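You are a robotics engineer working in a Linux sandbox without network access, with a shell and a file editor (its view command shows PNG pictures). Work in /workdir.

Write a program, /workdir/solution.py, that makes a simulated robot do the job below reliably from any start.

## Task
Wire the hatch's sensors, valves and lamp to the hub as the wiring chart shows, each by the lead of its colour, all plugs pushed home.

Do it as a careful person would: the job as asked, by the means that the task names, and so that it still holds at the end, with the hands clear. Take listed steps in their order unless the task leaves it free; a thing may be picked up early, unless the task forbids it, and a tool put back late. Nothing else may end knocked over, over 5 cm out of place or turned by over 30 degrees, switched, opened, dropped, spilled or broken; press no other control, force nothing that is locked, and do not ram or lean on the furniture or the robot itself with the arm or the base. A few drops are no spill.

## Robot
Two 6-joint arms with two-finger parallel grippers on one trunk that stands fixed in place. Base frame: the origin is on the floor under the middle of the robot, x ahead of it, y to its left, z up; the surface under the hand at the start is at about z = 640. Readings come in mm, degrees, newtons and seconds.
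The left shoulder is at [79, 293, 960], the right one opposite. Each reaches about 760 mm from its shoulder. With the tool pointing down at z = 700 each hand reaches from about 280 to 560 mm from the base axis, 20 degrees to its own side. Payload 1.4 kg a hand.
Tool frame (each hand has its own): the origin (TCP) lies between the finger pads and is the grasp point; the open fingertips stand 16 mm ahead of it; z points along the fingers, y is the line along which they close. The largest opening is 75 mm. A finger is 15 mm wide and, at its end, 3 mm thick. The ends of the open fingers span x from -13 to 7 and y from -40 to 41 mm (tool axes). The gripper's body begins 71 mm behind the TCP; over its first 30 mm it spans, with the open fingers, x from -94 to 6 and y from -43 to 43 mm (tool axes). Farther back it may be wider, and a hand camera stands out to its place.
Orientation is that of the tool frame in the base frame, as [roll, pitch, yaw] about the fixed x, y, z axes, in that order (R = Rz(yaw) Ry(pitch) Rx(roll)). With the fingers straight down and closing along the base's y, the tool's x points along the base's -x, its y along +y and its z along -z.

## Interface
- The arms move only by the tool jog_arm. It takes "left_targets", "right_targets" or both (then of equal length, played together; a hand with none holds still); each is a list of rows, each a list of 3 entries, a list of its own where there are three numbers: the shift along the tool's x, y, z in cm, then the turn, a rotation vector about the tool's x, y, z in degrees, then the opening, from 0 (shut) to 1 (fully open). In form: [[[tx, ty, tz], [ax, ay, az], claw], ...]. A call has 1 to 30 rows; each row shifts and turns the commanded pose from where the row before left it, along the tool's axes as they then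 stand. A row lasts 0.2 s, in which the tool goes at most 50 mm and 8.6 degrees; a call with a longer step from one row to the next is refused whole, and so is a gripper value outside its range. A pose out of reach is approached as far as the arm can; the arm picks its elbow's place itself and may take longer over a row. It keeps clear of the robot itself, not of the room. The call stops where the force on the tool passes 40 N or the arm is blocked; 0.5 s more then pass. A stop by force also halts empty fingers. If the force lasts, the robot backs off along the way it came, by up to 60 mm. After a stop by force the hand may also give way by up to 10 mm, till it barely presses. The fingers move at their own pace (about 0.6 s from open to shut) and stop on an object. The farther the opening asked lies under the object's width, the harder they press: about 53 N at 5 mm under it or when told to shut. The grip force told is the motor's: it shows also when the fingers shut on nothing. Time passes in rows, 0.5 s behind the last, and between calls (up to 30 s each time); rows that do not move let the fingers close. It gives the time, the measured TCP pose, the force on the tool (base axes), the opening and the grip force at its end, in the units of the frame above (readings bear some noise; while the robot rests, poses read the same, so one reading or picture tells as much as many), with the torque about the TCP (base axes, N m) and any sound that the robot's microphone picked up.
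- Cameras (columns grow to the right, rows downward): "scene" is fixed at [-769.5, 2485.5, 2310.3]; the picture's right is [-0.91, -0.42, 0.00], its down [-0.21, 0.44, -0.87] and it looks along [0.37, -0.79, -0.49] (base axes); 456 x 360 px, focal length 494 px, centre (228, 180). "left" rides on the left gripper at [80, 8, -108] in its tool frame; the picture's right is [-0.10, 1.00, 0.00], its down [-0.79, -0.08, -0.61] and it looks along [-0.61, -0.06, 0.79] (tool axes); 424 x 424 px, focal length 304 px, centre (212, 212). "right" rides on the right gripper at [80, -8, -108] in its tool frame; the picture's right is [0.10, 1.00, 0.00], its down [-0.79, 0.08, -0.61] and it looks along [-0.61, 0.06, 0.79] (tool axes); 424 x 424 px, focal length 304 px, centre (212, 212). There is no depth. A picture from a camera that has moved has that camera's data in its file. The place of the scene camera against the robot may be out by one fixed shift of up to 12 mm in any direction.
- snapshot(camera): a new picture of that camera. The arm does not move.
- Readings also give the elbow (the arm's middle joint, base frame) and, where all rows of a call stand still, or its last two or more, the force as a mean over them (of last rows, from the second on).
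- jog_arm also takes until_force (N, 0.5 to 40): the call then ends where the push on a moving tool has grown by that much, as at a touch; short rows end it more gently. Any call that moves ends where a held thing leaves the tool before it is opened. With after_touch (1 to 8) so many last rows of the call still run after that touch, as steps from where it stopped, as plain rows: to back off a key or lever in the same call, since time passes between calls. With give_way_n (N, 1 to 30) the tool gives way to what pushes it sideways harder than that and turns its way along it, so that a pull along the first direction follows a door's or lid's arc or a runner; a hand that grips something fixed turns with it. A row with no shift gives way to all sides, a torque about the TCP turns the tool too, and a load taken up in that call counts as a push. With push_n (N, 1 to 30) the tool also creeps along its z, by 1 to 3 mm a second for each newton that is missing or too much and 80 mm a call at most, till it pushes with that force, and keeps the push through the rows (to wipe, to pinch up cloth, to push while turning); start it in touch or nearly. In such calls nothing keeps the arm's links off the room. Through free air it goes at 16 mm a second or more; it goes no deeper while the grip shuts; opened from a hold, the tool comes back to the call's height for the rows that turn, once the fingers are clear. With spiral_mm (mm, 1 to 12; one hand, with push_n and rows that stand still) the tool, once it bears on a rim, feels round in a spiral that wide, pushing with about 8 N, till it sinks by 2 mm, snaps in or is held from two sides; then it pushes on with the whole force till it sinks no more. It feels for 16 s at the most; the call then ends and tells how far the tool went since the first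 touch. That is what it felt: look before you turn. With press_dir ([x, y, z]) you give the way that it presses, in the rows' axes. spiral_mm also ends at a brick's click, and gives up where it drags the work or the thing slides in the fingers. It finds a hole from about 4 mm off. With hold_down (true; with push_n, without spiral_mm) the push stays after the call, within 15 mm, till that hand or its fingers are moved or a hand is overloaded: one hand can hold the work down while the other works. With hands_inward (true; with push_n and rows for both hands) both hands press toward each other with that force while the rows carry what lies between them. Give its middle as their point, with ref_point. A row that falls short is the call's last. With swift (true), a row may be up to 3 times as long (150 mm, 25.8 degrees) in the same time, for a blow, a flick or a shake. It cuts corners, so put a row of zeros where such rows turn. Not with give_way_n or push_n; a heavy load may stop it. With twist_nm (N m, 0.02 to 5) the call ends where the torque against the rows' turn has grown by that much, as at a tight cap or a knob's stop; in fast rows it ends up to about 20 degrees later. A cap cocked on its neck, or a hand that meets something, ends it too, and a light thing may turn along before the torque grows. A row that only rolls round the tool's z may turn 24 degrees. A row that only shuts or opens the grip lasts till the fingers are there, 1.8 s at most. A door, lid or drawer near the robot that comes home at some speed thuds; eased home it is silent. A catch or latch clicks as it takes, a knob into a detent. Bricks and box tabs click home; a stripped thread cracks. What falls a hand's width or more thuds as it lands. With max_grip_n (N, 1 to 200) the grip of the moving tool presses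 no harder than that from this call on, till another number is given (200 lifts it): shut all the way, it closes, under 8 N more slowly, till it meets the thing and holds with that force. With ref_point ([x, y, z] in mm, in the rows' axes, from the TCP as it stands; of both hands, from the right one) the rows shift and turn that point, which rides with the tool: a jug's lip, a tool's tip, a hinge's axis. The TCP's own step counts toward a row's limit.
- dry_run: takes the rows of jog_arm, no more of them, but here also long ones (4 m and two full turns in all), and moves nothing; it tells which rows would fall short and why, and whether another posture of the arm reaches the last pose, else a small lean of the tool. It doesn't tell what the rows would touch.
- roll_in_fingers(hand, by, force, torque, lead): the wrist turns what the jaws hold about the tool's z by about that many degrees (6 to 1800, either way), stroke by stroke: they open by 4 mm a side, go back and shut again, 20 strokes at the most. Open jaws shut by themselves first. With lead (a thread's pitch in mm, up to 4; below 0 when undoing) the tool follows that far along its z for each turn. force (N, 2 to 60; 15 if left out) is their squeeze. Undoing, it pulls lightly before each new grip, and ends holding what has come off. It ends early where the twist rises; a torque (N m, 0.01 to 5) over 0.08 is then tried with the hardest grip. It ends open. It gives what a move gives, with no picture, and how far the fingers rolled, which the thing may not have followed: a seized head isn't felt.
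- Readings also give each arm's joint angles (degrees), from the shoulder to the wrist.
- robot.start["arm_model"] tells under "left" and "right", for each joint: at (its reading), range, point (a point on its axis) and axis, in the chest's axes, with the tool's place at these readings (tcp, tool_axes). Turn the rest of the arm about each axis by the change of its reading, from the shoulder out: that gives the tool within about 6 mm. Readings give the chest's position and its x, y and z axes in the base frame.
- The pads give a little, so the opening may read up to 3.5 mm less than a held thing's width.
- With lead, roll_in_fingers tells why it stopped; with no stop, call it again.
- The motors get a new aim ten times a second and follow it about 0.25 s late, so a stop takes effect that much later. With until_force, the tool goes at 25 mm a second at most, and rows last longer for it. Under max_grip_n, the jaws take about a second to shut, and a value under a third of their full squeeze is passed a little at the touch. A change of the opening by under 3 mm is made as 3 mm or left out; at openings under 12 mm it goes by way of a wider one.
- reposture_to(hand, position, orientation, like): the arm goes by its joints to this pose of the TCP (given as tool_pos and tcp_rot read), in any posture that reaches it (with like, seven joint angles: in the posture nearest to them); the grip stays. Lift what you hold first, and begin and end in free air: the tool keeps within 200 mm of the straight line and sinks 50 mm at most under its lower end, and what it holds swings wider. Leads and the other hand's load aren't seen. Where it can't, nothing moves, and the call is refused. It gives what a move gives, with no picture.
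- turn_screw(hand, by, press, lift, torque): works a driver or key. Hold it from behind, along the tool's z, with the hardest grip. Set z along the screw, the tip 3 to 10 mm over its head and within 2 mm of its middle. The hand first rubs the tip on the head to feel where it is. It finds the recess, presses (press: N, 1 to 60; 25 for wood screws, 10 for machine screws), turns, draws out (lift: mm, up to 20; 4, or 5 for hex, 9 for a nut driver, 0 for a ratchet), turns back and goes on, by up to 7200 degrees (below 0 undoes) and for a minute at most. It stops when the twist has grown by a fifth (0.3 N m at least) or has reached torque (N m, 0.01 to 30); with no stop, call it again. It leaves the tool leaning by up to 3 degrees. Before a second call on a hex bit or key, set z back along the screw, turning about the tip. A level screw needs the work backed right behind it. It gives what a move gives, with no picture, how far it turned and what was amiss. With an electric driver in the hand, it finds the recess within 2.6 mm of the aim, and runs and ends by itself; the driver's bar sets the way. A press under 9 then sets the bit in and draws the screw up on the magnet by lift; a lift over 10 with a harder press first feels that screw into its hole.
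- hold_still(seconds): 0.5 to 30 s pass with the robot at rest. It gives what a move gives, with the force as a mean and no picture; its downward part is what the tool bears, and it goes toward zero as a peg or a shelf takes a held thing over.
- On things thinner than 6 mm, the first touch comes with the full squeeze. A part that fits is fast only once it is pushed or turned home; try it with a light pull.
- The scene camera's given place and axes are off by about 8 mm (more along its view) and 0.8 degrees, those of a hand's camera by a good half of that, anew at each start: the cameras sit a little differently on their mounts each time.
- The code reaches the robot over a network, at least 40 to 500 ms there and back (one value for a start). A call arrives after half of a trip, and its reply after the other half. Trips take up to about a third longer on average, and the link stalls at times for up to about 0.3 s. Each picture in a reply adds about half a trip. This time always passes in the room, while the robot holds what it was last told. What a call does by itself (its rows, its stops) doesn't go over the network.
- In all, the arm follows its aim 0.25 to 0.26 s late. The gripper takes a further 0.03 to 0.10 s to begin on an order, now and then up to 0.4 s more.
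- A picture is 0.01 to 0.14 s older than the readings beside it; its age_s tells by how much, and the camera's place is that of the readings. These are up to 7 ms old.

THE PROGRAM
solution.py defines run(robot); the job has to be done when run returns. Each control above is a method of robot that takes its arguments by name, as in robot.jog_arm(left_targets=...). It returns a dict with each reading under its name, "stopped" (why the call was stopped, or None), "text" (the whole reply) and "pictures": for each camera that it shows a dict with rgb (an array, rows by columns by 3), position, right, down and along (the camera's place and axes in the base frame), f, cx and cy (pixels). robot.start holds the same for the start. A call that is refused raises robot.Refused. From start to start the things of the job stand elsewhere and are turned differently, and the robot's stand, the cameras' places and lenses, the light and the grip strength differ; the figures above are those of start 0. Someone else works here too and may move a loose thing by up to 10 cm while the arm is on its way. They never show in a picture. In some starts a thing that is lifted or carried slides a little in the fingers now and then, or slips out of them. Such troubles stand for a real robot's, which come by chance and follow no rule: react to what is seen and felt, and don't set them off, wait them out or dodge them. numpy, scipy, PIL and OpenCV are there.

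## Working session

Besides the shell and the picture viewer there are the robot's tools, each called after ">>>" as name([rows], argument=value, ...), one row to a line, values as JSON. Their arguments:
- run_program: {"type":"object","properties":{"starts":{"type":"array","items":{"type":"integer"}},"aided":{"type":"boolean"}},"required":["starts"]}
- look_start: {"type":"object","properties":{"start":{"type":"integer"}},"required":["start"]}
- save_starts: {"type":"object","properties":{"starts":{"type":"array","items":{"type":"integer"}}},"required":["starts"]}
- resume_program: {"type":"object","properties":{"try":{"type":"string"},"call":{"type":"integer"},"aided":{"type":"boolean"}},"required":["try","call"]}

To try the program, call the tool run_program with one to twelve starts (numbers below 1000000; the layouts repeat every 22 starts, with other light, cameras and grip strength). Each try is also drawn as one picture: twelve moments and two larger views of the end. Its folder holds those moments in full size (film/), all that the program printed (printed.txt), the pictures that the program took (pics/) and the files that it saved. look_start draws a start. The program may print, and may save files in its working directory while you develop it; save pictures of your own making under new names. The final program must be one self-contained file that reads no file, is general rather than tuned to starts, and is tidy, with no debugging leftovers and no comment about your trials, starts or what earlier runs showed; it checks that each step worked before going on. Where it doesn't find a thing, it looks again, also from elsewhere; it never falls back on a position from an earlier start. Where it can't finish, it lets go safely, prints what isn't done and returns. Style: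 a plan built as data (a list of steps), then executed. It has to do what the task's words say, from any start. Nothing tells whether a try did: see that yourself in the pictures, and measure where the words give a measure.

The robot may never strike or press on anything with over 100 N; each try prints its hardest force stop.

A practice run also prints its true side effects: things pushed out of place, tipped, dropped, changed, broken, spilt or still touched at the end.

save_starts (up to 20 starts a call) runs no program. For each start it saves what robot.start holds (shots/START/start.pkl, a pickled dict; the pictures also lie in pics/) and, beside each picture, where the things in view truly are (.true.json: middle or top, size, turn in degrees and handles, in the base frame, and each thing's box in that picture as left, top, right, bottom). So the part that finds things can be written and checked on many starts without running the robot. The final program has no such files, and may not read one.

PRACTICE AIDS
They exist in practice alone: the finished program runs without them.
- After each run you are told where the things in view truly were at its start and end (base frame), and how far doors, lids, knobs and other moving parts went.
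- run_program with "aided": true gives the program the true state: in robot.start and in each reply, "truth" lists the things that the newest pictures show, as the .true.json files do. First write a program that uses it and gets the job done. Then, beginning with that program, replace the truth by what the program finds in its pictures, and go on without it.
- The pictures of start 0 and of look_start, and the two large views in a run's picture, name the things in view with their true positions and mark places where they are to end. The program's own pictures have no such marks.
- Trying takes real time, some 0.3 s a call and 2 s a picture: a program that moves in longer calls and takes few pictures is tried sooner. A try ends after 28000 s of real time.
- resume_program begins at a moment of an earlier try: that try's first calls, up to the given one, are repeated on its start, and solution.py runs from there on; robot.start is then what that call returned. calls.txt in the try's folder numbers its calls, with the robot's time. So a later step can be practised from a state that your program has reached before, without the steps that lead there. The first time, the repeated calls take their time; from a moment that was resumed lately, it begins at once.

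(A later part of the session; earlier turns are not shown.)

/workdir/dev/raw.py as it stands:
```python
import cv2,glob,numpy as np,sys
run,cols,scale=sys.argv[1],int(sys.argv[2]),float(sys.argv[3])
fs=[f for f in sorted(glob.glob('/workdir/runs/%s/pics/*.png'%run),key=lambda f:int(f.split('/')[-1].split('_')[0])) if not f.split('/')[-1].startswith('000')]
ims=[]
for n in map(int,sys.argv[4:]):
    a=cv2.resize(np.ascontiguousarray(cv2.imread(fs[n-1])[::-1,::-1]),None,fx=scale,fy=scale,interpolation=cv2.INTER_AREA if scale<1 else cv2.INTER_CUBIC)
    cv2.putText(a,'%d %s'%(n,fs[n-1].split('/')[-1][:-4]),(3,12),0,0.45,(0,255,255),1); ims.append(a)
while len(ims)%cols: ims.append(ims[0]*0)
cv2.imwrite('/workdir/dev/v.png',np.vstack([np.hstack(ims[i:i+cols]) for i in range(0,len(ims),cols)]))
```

View /workdir/dev/fin0.png

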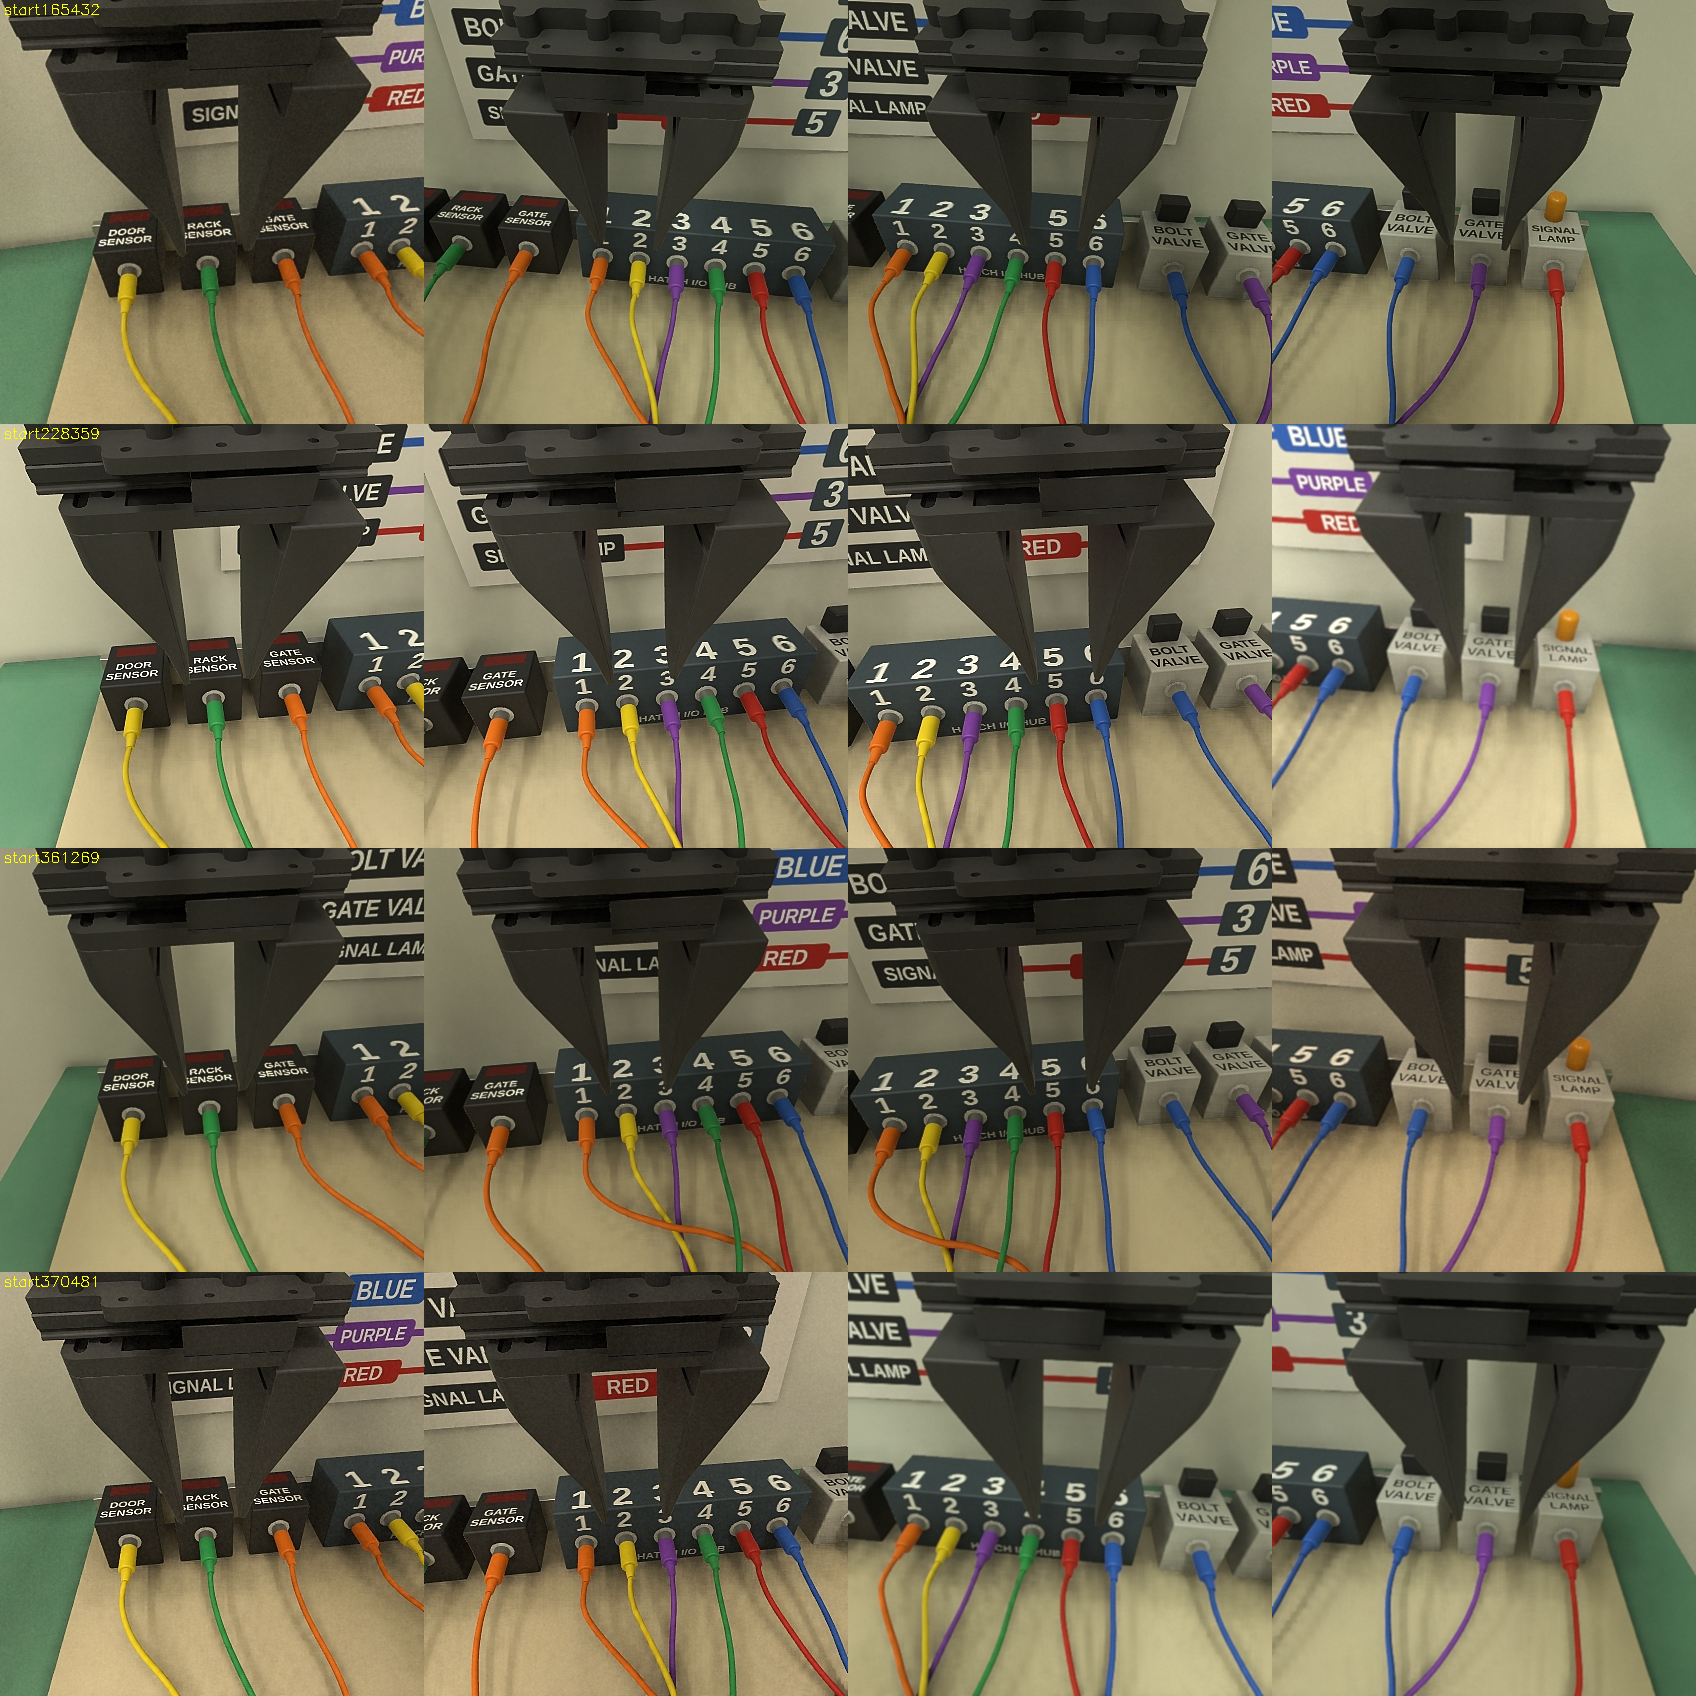

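View /workdir/dev/fin1.png

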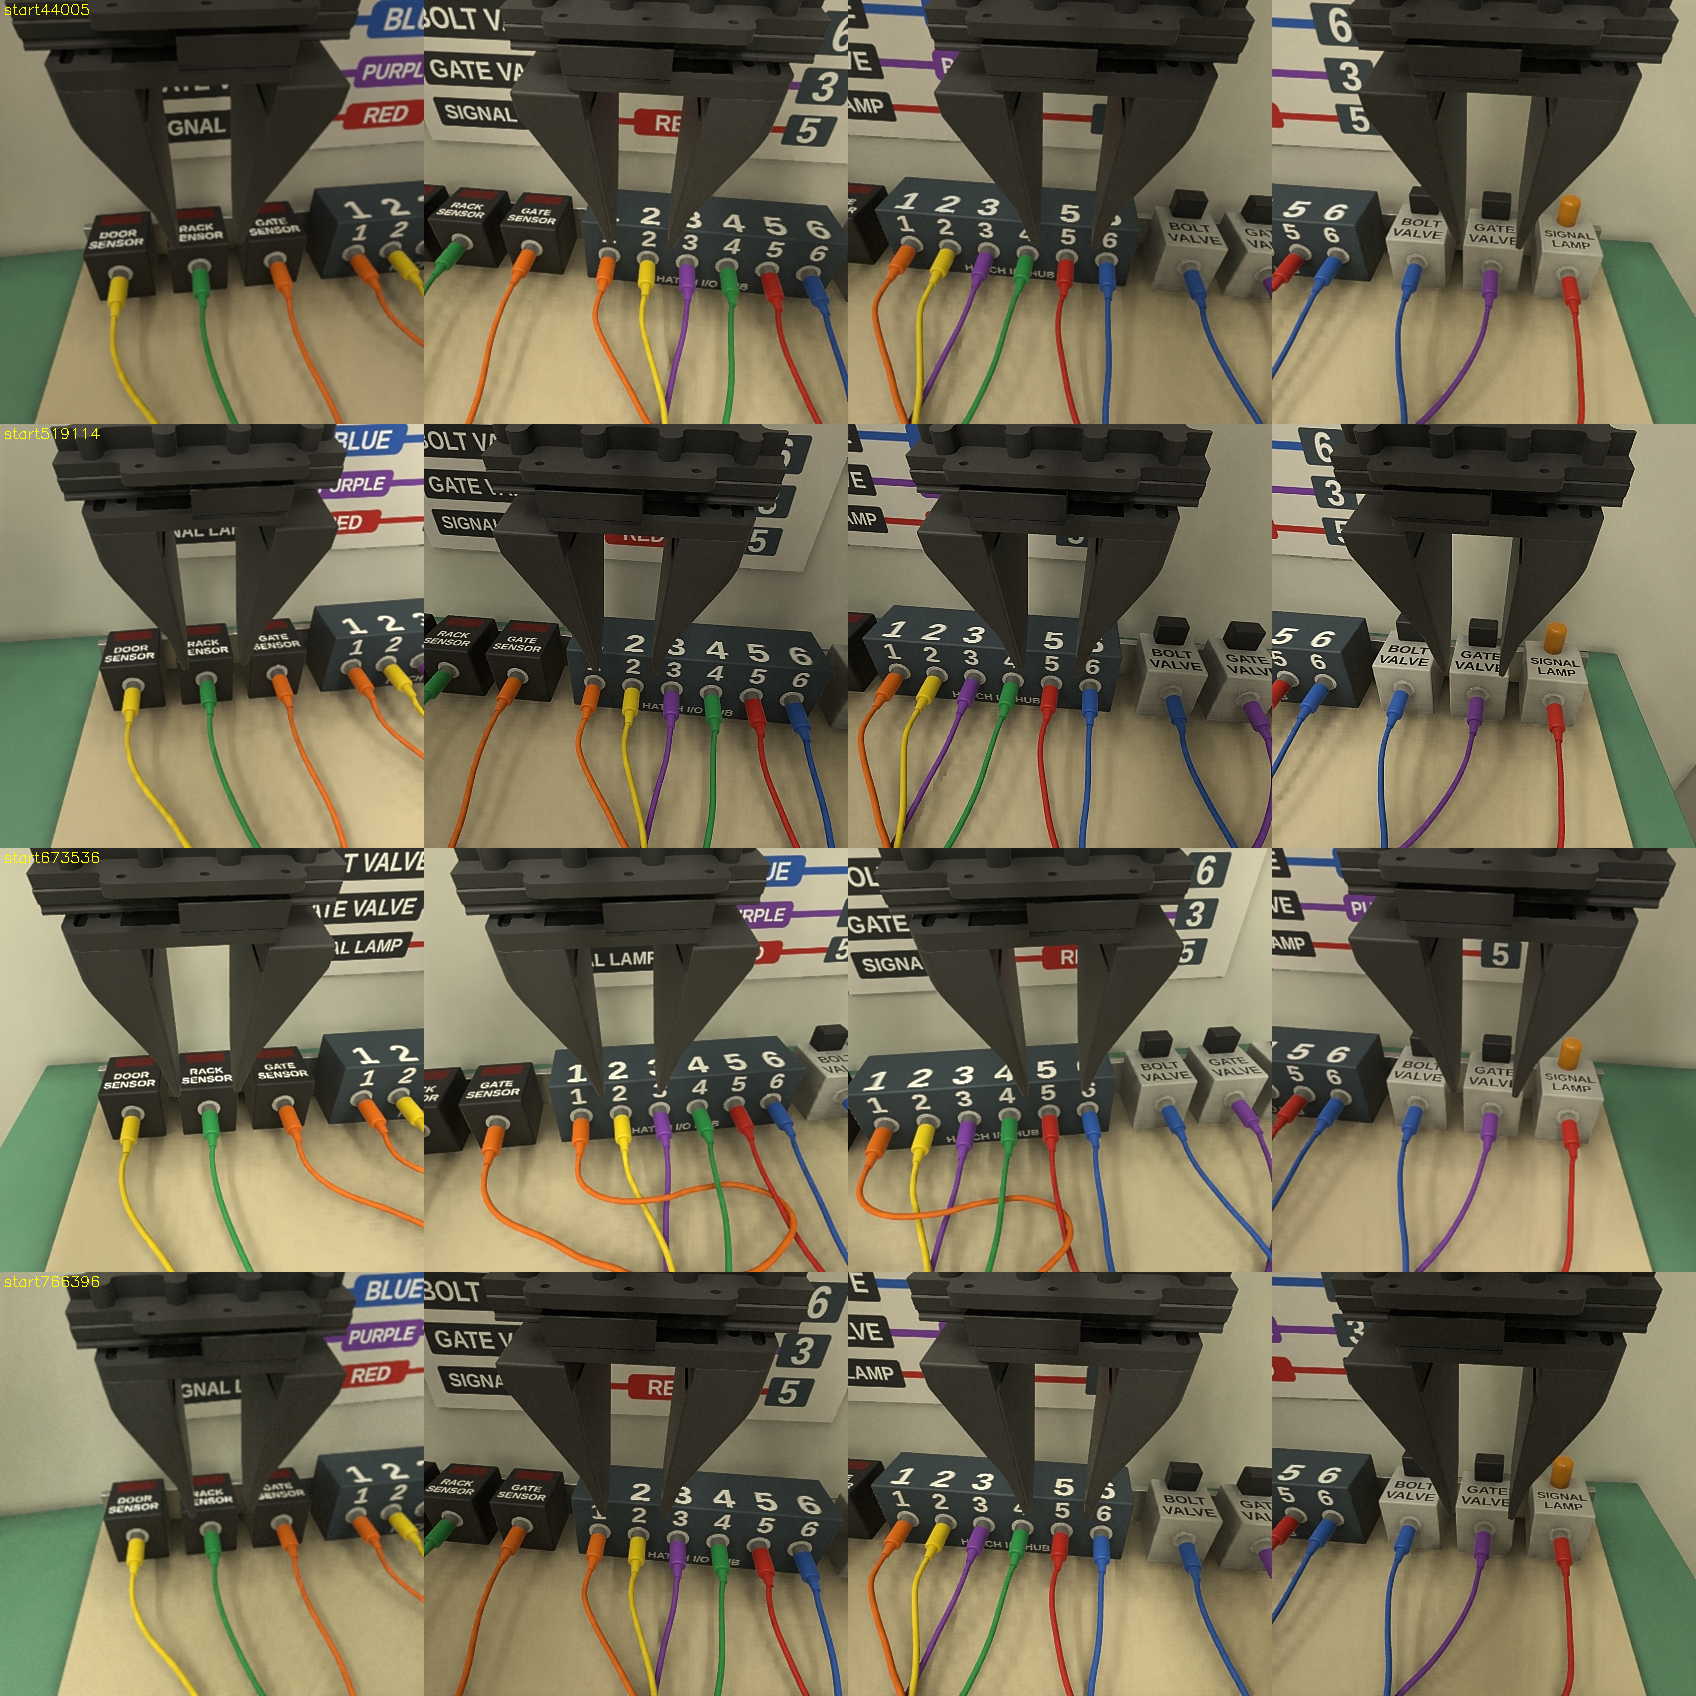

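View /workdir/dev/fin2.png

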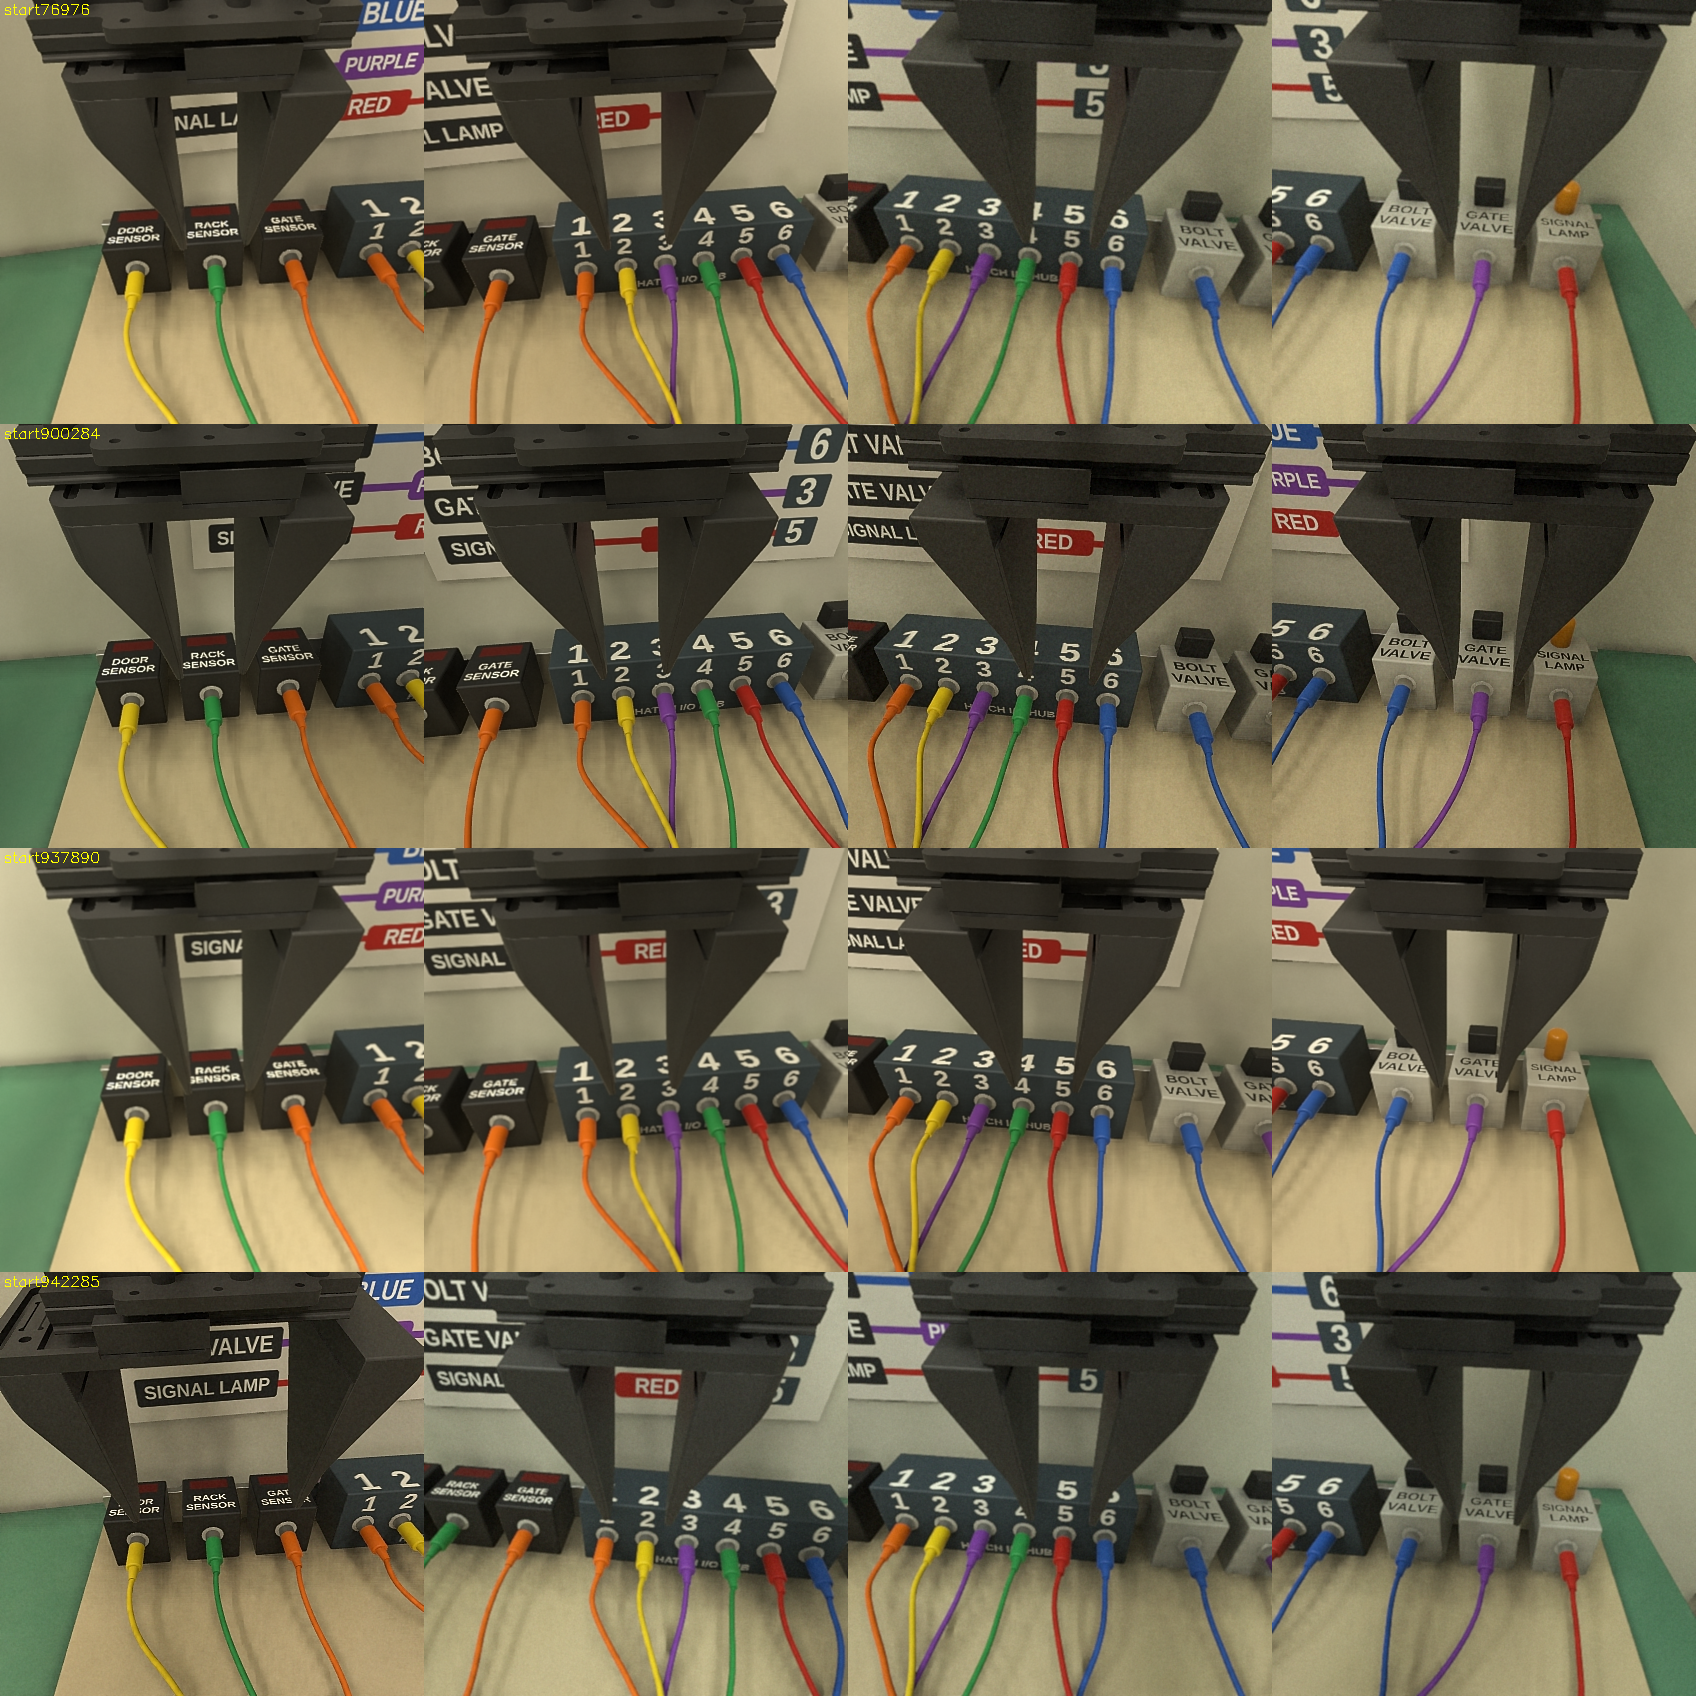

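```bash
cd /workdir && awk '{printf "%s:%s:%s ", $1,$2,substr($4,1,1)} END{print ""}' runs/022_start165432/calls.txt | fold -w 200; ls runs/022_start165432/pics | wc -l; ls runs/022_start165432/pics | head -8; cat runs/022_start165432/pics/$(ls runs/022_start165432/pics | grep json | sed -n 10p)
```

```text
1:0.1:s 2:1.7:s 3:3.1:d 4:5.3:j 5:5.3:s 6:6.8:d 7:8.6:j 8:8.7:s 9:10.2:d 10:13.4:j 11:13.4:s 12:14.3:d 13:17.3:j 14:17.4:s 15:20.8:j 16:20.9:s 17:22.6:s 18:24.0:d 19:26.2:j 20:26.2:s 21:28.0:d 22:29.7
:j 23:29.8:s 24:31.2:d 25:34.4:j 26:34.4:s 27:35.0:d 28:38.1:j 29:38.2:s 30:41.7:j 31:41.9:d 32:45.0:j 33:45.3:s 34:45.6:d 35:47.3:j 36:47.4:s 37:47.8:d 38:50.9:j 39:51.0:s 40:52.4:d 41:54.4:j 42:54.5
:s 43:55.7:d 44:58.3:j 45:58.4:s 46:59.7:d 47:64.1:j 48:64.1:s 49:66.9:j 50:66.9:s 51:68.4:j 52:68.5:s 53:69.8:j 54:74.3:j 55:75.9:j 56:76.0:s 57:77.9:j 58:78.0:s 59:79.8:j 60:79.8:s 61:81.2:j 62:83.0
:j 63:83.0:s 64:84.8:j 65:86.4:j 66:87.7:j 67:89.3:j 68:90.5:j 69:92.3:j 70:92.3:s 71:92.8:d 72:96.8:j 73:96.8:s 74:97.8:d 75:99.7:j 76:99.8:s 77:102.1:j 78:102.1:s 79:103.6:j 80:103.7:s 81:104.9:j 82
:109.5:j 83:111.1:j 84:111.2:s 85:113.2:j 86:113.2:s 87:115.0:j 88:115.1:s 89:116.5:j 90:118.2:j 91:118.3:s 92:120.1:j 93:121.6:j 94:123.2:j 95:124.4:j 96:126.2:j 97:126.2:s 98:126.6:d 99:130.6:j 100:
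130.8:s 101:133.4:j 102:133.4:s 103:135.0:j 104:135.0:s 105:136.3:j 106:141.5:j 107:143.1:j 108:143.1:s 109:144.9:j 110:144.9:s 111:147.3:j 112:147.3:s 113:148.7:j 114:150.6:j 115:150.7:s 116:152.7:j 
117:154.2:j 118:156.0:j 119:158.0:j 120:159.8:j 121:159.8:s 122:160.2:d 123:164.8:j 124:164.8:s 125:169.6:j 126:169.7:d 127:173.4:j 128:173.5:s 129:176.5:d 130:178.4:j 131:178.5:s 132:183.0:j 133:183.
1:d 134:187.6:j 135:187.7:s 136:190.2:j 137:190.2:s 138:191.7:j 139:191.8:s 140:193.1:j 141:197.8:j 142:199.4:j 143:199.4:s 144:201.5:j 145:201.5:s 146:203.3:j 147:203.4:s 148:204.6:j 149:206.5:j 150:
206.6:s 151:208.4:j 152:210.0:j 153:211.5:j 154:212.7:j 155:214.5:j 156:214.5:s 157:217.6:j 158:217.7:d 159:221.7:j 160:221.8:s 161:223.9:j 162:224.1:s 163:225.6:j 164:225.6:s 165:226.9:j 166:231.1:j 
167:232.7:j 168:232.7:s 169:234.7:j 170:234.7:s 171:236.5:j 172:236.6:s 173:238.0:j 174:240.0:j 175:240.0:s 176:242.0:j 177:243.6:j 178:245.4:j 179:246.5:j 180:248.3:j 181:248.3:s 182:251.7:j 183:251.
8:d 184:256.4:j 185:256.5:s 186:257.2:d 187:261.6:j 188:261.6:s 189:262.7:d 190:267.3:j 191:267.5:s 192:269.8:j 193:269.8:s 194:271.3:j 195:271.4:s 196:272.3:j 197:274.5:j 198:275.7:j 199:277.4:j 200:
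277.5:s 201:278.6:d 202:280.6:j 203:280.6:s 204:282.9:j 205:283.0:s 206:284.4:j 207:284.5:s 208:285.8:j 209:290.3:j 210:291.9:j 211:291.9:s 212:293.9:j 213:294.0:s 214:296.0:j 215:296.0:s 216:297.4:j 
217:299.1:j 218:299.2:s 219:300.9:j 220:302.5:j 221:304.1:j 222:305.2:j 223:307.0:j 224:307.0:s 225:307.4:d 226:311.4:j 227:311.4:s 228:313.6:j 229:313.6:s 230:315.1:j 231:315.1:s 232:316.4:j 233:321.
2:j 234:322.8:j 235:322.9:s 236:324.7:j 237:324.8:s 238:326.8:j 239:326.8:s 240:328.2:j 241:330.2:j 242:330.2:s 243:332.2:j 244:333.8:j 245:335.5:j 246:336.7:j 247:338.4:j 248:338.5:s 249:338.8:d 250:
342.8:j 251:342.8:s 252:343.5:d 253:345.5:j 254:345.6:s 255:347.6:j 256:347.6:s 257:349.2:j 258:349.3:s 259:350.6:j 260:350.6:s 261:351.9:j 262:356.5:j 263:358.1:j 264:358.1:s 265:360.1:j 266:360.1:s 
267:361.9:j 268:362.0:s 269:363.4:j 270:365.4:j 271:365.4:s 272:367.4:j 273:368.9:j 274:370.7:j 275:371.9:j 276:373.6:j 277:373.7:s 278:374.0:d 279:378.0:j 280:378.1:s 281:380.1:j 282:380.2:s 283:381.
7:j 284:381.7:s 285:383.0:j 286:388.0:j 287:389.6:j 288:389.6:s 289:391.4:j 290:391.5:s 291:393.3:j 292:393.4:s 293:394.8:j 294:396.8:j 295:396.8:s 296:398.8:j 297:400.4:j 298:402.2:j 299:403.3:j 300:
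405.1:j 301:405.1:s 302:405.5:d 303:410.3:j 304:410.4:s 305:415.1:j 306:415.2:d 307:419.0:j 308:419.1:s 309:423.1:j 310:423.3:d 311:427.3:j 312:427.4:s 313:429.4:j 314:429.4:s 315:430.9:j 316:431.0:s 
317:432.3:j 318:434.1:j 319:435.6:j 320:437.6:j 321:437.6:s 322:438.4:d 323:440.4:j 324:440.5:s 325:442.5:j 326:442.6:s 327:444.1:j 328:444.1:s 329:445.4:j 330:450.6:j 331:452.2:j 332:452.2:s 333:454.
3:j 334:454.3:s 335:456.1:j 336:456.2:s 337:457.6:j 338:459.6:j 339:459.7:s 340:461.6:j 341:463.1:j 342:464.9:j 343:466.1:j 344:467.8:j 345:467.9:s 346:468.3:d 347:472.3:j 348:472.4:s 349:474.2:j 350:
474.3:s 351:475.8:j 352:475.9:s 353:477.2:j 354:481.8:j 355:483.4:j 356:483.5:s 357:485.5:j 358:485.6:s 359:487.5:j 360:487.5:s 361:488.9:j 362:490.7:j 363:490.8:s 364:492.6:j 365:494.2:j 366:495.7:j 
367:496.9:j 368:498.7:j 369:498.7:s 370:499.1:d 371:502.5:j 372:502.5:s 373:502.9:d 374:504.9:j 375:504.9:s 376:506.7:d 377:510.6:j 378:510.7:s 379:511.3:d 380:517.9:j 381:518.0:s 382:520.0:j 383:520.
1:s 384:521.6:j 385:521.7:s 386:523.0:j 387:528.0:j 388:529.5:j 389:529.6:s 390:531.6:j 391:531.6:s 392:533.4:j 393:533.5:s 394:534.8:j 395:536.8:j 396:536.9:s 397:538.6:j 398:540.2:j 399:541.8:j 400:
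543.8:j 401:545.5:j 402:545.5:s 403:548.8:j 404:548.9:d 405:552.6:j 406:552.7:s 407:556.2:j 408:556.3:d 409:560.0:j 410:560.1:s 411:560.4:d 412:562.3:j 413:562.4:s 414:562.7:d 415:565.2:j 416:565.3:s 
417:567.3:j 
282
000_left.json
000_left.png
000_right.json
000_right.png
000_scene.json
000_scene.png
001_left.json
001_left.png
{"position": [226.6, -259.2, 1111.2], "right": [-0.1037, 0.9946, 0.0059], "down": [0.7836, 0.0781, 0.6163], "along": [0.6125, 0.0685, -0.7875], "f": 303.5, "cx": 212.0, "cy": 212.0, "age_s": 0.036}
```

```bash
cd /workdir && cat build.sh; grep -n '#D$' src/*.py | cut -c1-220; cat dev/odd2.sh; cat dev/lg.sh; ls dev
```

```text
#!/bin/sh
# usage: build.sh last_part
cd /workdir; cat src/a_head.py src/b_vision.py src/c_arm.py "$@" > solution.py; python -m py_compile solution.py
src/a_head.py:59:import os, time, pickle, traceback  #D
src/a_head.py:60:DBG = []  #D
src/a_head.py:61:np.set_printoptions(precision=1, suppress=True, linewidth=250, floatmode="fixed")  #D
src/a_head.py:62:T0 = time.time()  #D
src/a_head.py:63:def note(*a):  #D
src/a_head.py:64:    with open("log.txt", "a") as f: print("%4.0f" % (time.time() - T0), *["%.2f" % x if isinstance(x, (float, np.floating)) else "[" + " ".join("%.1f" % v for v in x.ravel()) + "]" if isinstance(x, np.nd
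src/a_head.py:65:def show(picture, *items):  #D
src/a_head.py:66:    a = getattr(picture, "canvas", None)  #D
src/a_head.py:67:    if a is None: a = picture.canvas = cv2.resize(np.ascontiguousarray((picture.rgb * PLATE_COLOUR).clip(0, 255).astype(np.uint8)[::-1, ::-1, ::-1]), None, fx=2, fy=2, interpolation=cv2.INTER_CUBIC)  #D
src/a_head.py:68:    for uv, col in items:  #D
src/a_head.py:69:        for u in uv:  #D
src/a_head.py:70:            if np.all(np.abs(u) < 2000): cv2.circle(a, tuple(int(x) for x in np.round(((424 - u) * 2 - 0.5) * 16)), 12, col, -1, cv2.LINE_AA, 4)  #D
src/a_head.py:71:    os.makedirs("ov", exist_ok=True); cv2.imwrite("ov/%03d.jpg" % picture.number, a, [1, 92])  #D
src/a_head.py:72:def show_plug(picture, colour, pose):  #D
src/a_head.py:73:    v = picture.view @ pose; show(picture, (picture.project(v, plug_outline(inv(v)[:3, 3], colour).points), (255, 255, 0)))  #D
src/a_head.py:74:def eul(T): return np.r_[T[:3, 3], Rotation.from_matrix(T[:3, :3]).as_euler("xyz", degrees=True)]  #D
src/a_head.py:75:COUNT = [0, 0]  #D
src/b_vision.py:399:    DBG[:] = plugs  #D
src/b_vision.py:410:    show_plug(picture, colour, poses[scores.argmax()]); note("SEATED", socket, poses[scores.argmax(), :1, 3] - HOME_X, scores.max() / 2)  #D
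src/b_vision.py:508:    DBG[:] = light / (paper + 1e-6), dark  #D
src/c_arm.py:143:        COUNT[1] += 1  #D
src/c_arm.py:182:            note("   jog", COUNT[1], self.side, len(rows), "t", reply["time_s"], "at", eul(self.pose @ frame(pitch=180)), "q", self.joints, "lag", 10 * (goals[-1] - self.joints), "F", self.force, "w", se
src/c_arm.py:212:        if "short" in text: note("dry", self.side, text[:200])  #D
src/c_arm.py:247:        self.truth = reply.get("truth")  #D
src/c_arm.py:252:        COUNT[0] += 1; picture.number = COUNT[0]  #D
src/c_arm.py:253:        if "snap" in str(reply.get("heard")): note("NOTE snap heard in a picture")  #D
src/c_arm.py:266:        note("mount", self.side, found.step, found.share, untwist(inv(self.told_mount) @ self.mount))  #D
src/c_arm.py:273:        note("  pic", picture.number, self.side, "step", found.step, "share", found.share, "n", found.count)  #D
src/c_arm.py:278:                note("NOTE shift", found.step)  #D
src/c_arm.py:292:        uv = picture.project(picture.view, plate_outline(inv(picture.view)[:3, 3]).points); show(picture, (uv[clear.shows(uv)], (0, 0, 255)), (picture.project(inv(self.mount), fingers_outline(self.mount[
src/c_arm.py:293:        pickle.dump(dict(side=self.side, view=picture.view, mount=self.mount, joints=self.joints, aim=self.aim, opening=self.opening, held=self.held, colour=self.plate_colour, filled=dict(self.filled), f
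src/c_arm.py:323:        note("NOTE along row", found.share, other.share, (other_pose - pose)[:3, 3])  #D
src/c_arm.py:335:            if self.calibrated: note("NOTE plate moved", eul(self.pose @ inv(pose))[[0, 1, 5]])  #D
src/c_arm.py:336:            note("  pic", clear.number, self.side, "step", untwist(self.mount @ view @ pose), "share", found.share, "n", found.count)  #D
src/c_arm.py:341:        note("seek plate", not self.lost)  #D
src/d_job.py:107:            for plug in seen: show_plug(picture, colour, plug)  #D
src/d_job.py:137:        note("fix", arm.fix * arm.FIX_SPREAD)  #D
src/d_job.py:152:                note("CHART", COUNT[0], "".join(str(n + 1) if ok else "-" for n, ok in zip(rows.argmax(2).ravel(), rows.max(2).ravel() > 0.65)))  #D
src/d_job.py:280:                    note("NOTE propped", eul(propped)[4])  #D
src/d_job.py:282:            show_plug(picture, colour, plug); note("plug", eul(plug), share, "hand", eul(inv(plug @ GRIP_SPOT) @ arm.pose @ inv(grasp.hold)))  #D
src/d_job.py:315:        note("NOTE aside", shifts[costs.argmin(), :2], costs.min())  #D
src/d_job.py:330:        note("held", eul(GRIP_SPOT @ LEANING @ inv(arm.pose) @ plug), share, "wide", eul(inv(plug) @ slid), slid_share)  #D
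src/d_job.py:333:            note("SLID", untwist(inv(arm.planned @ GRIP_SPOT) @ arm.gripped @ GRIP_SPOT)[[0, 2, 4]])  #D
src/d_job.py:334:        show_plug(picture, colour, plug)  #D
src/d_job.py:353:                note("miss", miss)  #D
src/d_job.py:383:        note("ENTRY", untwist(inv(home) @ arm.pose @ arm.held))  #D
src/d_job.py:388:                note("PUSH", "snap" * arm.heard_snap, arm.force, np.array([drop, (arm.pose @ arm.held)[0, 3] - HOME_X]))  #D
src/d_job.py:390:                    note("NOTE sliding")  #D
src/d_job.py:425:        note("NOTE reseat")  #D
src/d_job.py:458:        note("CHOSE" if place is None else "RELAY", colour, socket, grasp.arm.side, eul(plug), "turn", grasp.turn, *([] if place is None else [grasp.hold is LEANING, eul(place)]))  #D
src/d_job.py:462:        if self.cables.clutter(colour, grasp.plug[None])[0] > 0.5: note("NOTE clutter", self.cables.clutter(colour, grasp.plug[None]))  #D
src/e_run.py:15:                if not isinstance(trouble, Trouble): note(traceback.format_exc())  #D
src/e_run.py:16:                if "not got to" not in str(trouble): note("TROUBLE", trouble)  #D
#!/bin/bash
for r in /workdir/runs/$1*; do /workdir/dev/ev.sh $(basename $r) | sed -E 's/ <along row [^>]*\[-?[0-9]\.[0-9] -?[0-9]\.[0-9] -?[0-9]\.[0-9]\]>\+?//g; s/ E\([^)]*\)(( [0-9-]+\/-?[0-9]+){1,3}\* S-?[0-9.]+)( S-?[0-9.]+)*/ ok/; s/ <plate moved \[-?[0-2]\.[0-9] -?[0-2]\.[0-9] [^>]*> <seek plate True>//' | grep -E "==|<|E\(|RELAY" | grep -v CHART | sed -E 's/<clutter \[([0-9.]+)\]>/c\1/; s/<aside \[([^]]*)\] [0-9.]+>/a(\1)/; s/\.0//g; s/left/L/; s/right/R/' | grep -vE 'red P5 .* a\(0 14\)$| c[0-9]\.?[0-9]? ok$' | cut -c1-220; done
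#!/bin/bash
# lg.sh run t0 t1 : compact log
awk -v a=$2 -v b=$3 '$1>=a && $1<=b' /workdir/runs/$1/log.txt | sed -E 's/^ *//; s/ +/ /g; s/ t [0-9.]+ at/ at/; s/(left|right) step \[[^]]*\] share//; s/-0\.0/0/g; s/ 0\.0/ 0/g' | python3 -c "
import sys,re
o=''
for l in sys.stdin:
    t,r=l.strip().split(' ',1)
    if r.startswith('jog'):
        r=re.sub(r' q \[.*?\]',lambda m:' q['+' '.join('%.0f'%float(x) for x in m.group(0)[4:-1].split())+']',r); o+='\n'+t+' '+r[4:].replace('right','R').replace('left','L')
    else: o+=('\n      ' if r.startswith('pic') else ' | ')+r
print(o)"
body.py
body2.py
body3.py
body4.py
bodyD.pkl
bodyS.pkl
bundle.py
cam0.pkl
chart.py
cmpv.py
col.py
ends.py
ev.sh
fake.py
fake2.py
fake3.py
fin.py
fin0.png
fin1.png
fin2.png
fing.pkl
fing.py
fr.py
fric.py
geo0.py
geo1.py
kerr.py
kerr2.py
kerr3.py
kin.py
lg.sh
m.py
m2.py
mont.py
odd.sh
odd2.sh
ov.py
perch.py
pf.py
pics0.pkl
pm.py
prop.py
push.py
raw.py
reach.py
rect.py
scene.pkl
scene.py
scene2.pkl
scene2.py
sheet.py
sheet0.png
sheet1.png
sheet2.png
sheet3.png
stiff.py
t1.py
t2.py
t21.pkl
t21.py
t3.pkl
t3.py
t4.pkl
t4.py
t5.py
t6.py
t7.py
t8.py
tens.py
v.png
v1.png
v2.png
vis.py
zoom.py
```

```bash
cd /workdir && cp solution.py final_022.py && cat > solution.py <<'E'
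def run(robot):
    print(robot.start["stopped"])
    print(robot.start["text"][:1200])
E
python3 - <<'E'
import re
n=0
for l in open('/workdir/runs/022_start165432/calls.txt'):
    p=l.split()
    if p[3]=='snapshot':
        n+=1
        if 183<int(p[0])<210: print(p[0],n)
E
```

```text
185 62
188 63
191 64
193 65
195 66
200 67
203 68
205 69
207 70
```

>>> resume_program(try="022_start165432", call=196)

```text
start 165432: the program ran to its end; ended at 272 s after 0 calls; force stops 1, the hardest at 40 N; side effects: yellow lead b is still touched; purple lead is still touched; picture: runs/023_start165432/film.png
truly, at the start (base frame, mm): yellow lead middle [332.0, -173.0, 650.0]; yellow plug middle [350.0, 73.0, 654.0], turned 176.0 degrees; yellow plug middle [313.0, -419.0, 654.0], turned 178.0 degrees; green lead middle [229.0, -95.0, 650.0]; green plug middle [247.0, 151.0, 654.0], turned 177.0 degrees; orange lead middle [403.0, -178.0, 650.0]; orange plug middle [421.0, 68.0, 654.0], turned 176.0 degrees; orange plug middle [384.0, -424.0, 654.0], turned 178.0 degrees; blue lead middle [301.0, -100.0, 650.0]; blue plug middle [319.0, 146.0, 654.0], turned 179.0 degrees; blue plug middle [282.0, -346.0, 654.0], turned 178.0 degrees; purple lead middle [373.0, -106.0, 650.0]; purple plug middle [391.0, 140.0, 654.0], turned 176.0 degrees; purple plug middle [354.0, -352.0, 654.0], turned 178.0 degrees; red lead middle [260.0, -167.0, 650.0]; red plug middle [278.0, 79.0, 654.0], turned -5.0 degrees
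truly, at the end (base frame, mm): yellow lead middle [350.0, -40.0, 657.0]; yellow plug middle [481.0, 136.0, 682.0], turned -95.0 degrees; yellow plug middle [295.0, -277.0, 654.0], turned 176.0 degrees; green lead middle [229.0, -95.0, 650.0]; green plug middle [247.0, 151.0, 654.0], turned 177.0 degrees; green plug middle [210.0, -341.0, 654.0], turned 176.0 degrees; orange lead middle [344.0, -34.0, 663.0]; orange plug middle [472.0, 7.0, 682.0], turned 73.0 degrees; blue lead middle [297.0, -100.0, 650.0]; blue plug middle [319.0, 146.0, 654.0], turned 176.0 degrees; blue plug middle [282.0, -347.0, 654.0], turned -2.0 degrees; purple lead middle [337.0, -223.0, 667.0]; purple plug middle [461.0, -130.0, 681.0], turned -92.0 degrees; purple plug middle [444.0, -367.0, 682.0], turned -129.0 degrees; red lead middle [260.0, -167.0, 650.0]; red plug middle [278.0, 79.0, 654.0], turned -6.0 degrees
stopped in row 1 (right hand): the force on the tool passed its limit at 40 N (the readings are from after the stop); the commanded pose is now the measured one
time_s: 272.3
left_tool_pos: [300.4, 422.6, 899.7]
left_tcp_rot: [179.5, 0.4, -179.5]
left_ft_force: [-0.1, -0.5, -0.2]
left_mean force: [-0.67, 0.09, -0.17]
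left_moment: [0.06, 0.0, 0.04]
left_gripper_width: 25.7
left_grasp_force: 0.0
left_joint angles: [-23.2, 10.5, 0.0, 111.5, 57.4, 90.3, -22.7]
left_elbow: [122.9, 326.9, 1220.0]
right_tool_pos: [294.0, -263.1, 671.8]
right_tcp_rot: [179.5, 32.8, 94.2]
right_ft_force: [-1.6, -0.6, 2.5]
right_mean force: [-0.35, -0.38, 5.26]
right_moment: [0.06, -0.01, 0.05]
right_gripper_width: 11.0
right_grasp_force: 57.5
right_joint angles: [21.4, 42.9, 0.0, 137.3, 10.1, 121.4, 109.9]
right_elbow: [246.1, -227.0, 1152.9]
right joints allow a turn about the tool's z of: [0.0, -240.0]
chest position: [0.0, 0.0, 959.9]
chest axes: [[1.0, 0.0, 0.0], [0.0, 1.0, 0.0], [0.0, 0.0, 1.0]]
head pan, tilt: [-11.9, 60.8]
stops so far: 1, the hardest at 40 N
stopped in row 1 (right hand): the force on the tool passed its limit at 40 N (the readings are from after the stop); the commanded pose is now the measured one
```

```bash
cd /workdir && cp final_022.py solution.py && python3 dev/raw.py 022_start165432 3 1.3 63 64 65 66 67 68
```

```text
(no output)
```

View /workdir/dev/v.png

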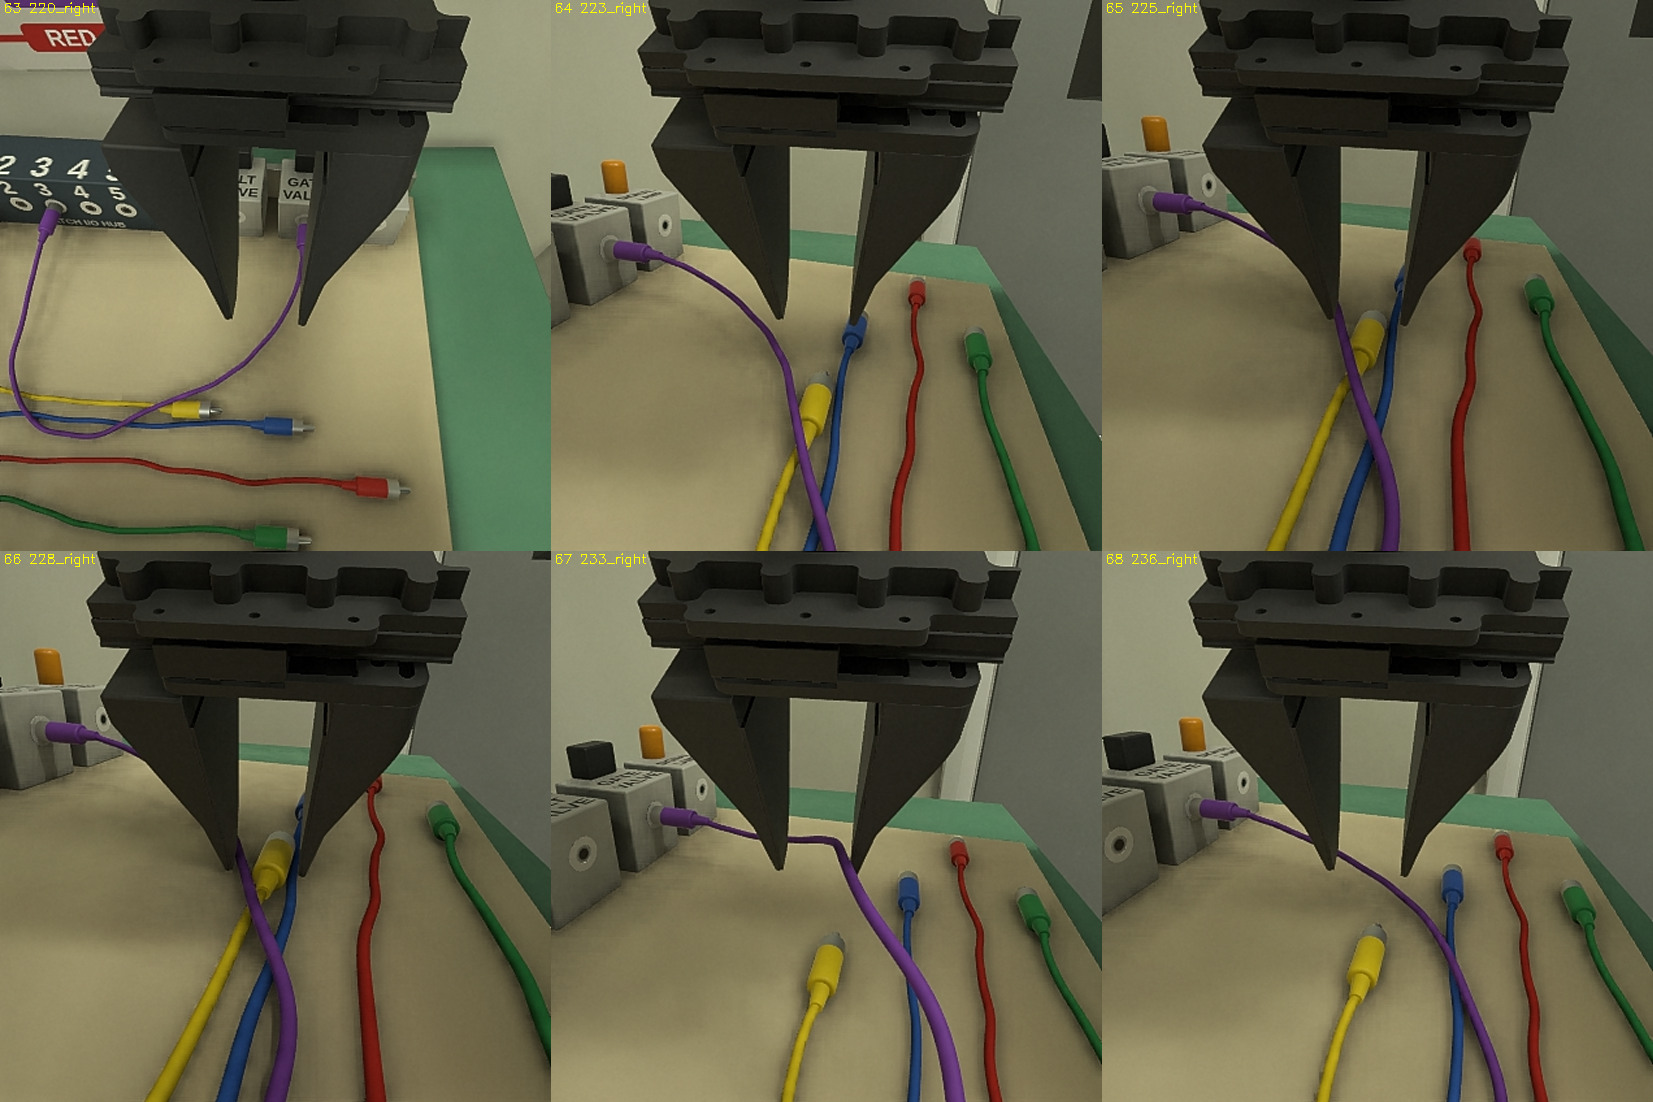

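```bash
cd /workdir && cmp solution.py runs/022_start165432/solution.py && echo same && python3 -c "
import random
random.seed(6)
out=[]
for L in [9,10,11,12,13,14,15,16,17,18,19,21]:
    out.append(22*random.randrange(100,45000)+L)
print(out,[o%22 for o in out])"
```

```text
same
[829519, 118370, 701525, 379402, 55299, 2852, 212095, 957852, 847787, 680214, 540229, 462703] [9, 10, 11, 12, 13, 14, 15, 16, 17, 18, 19, 21]
```

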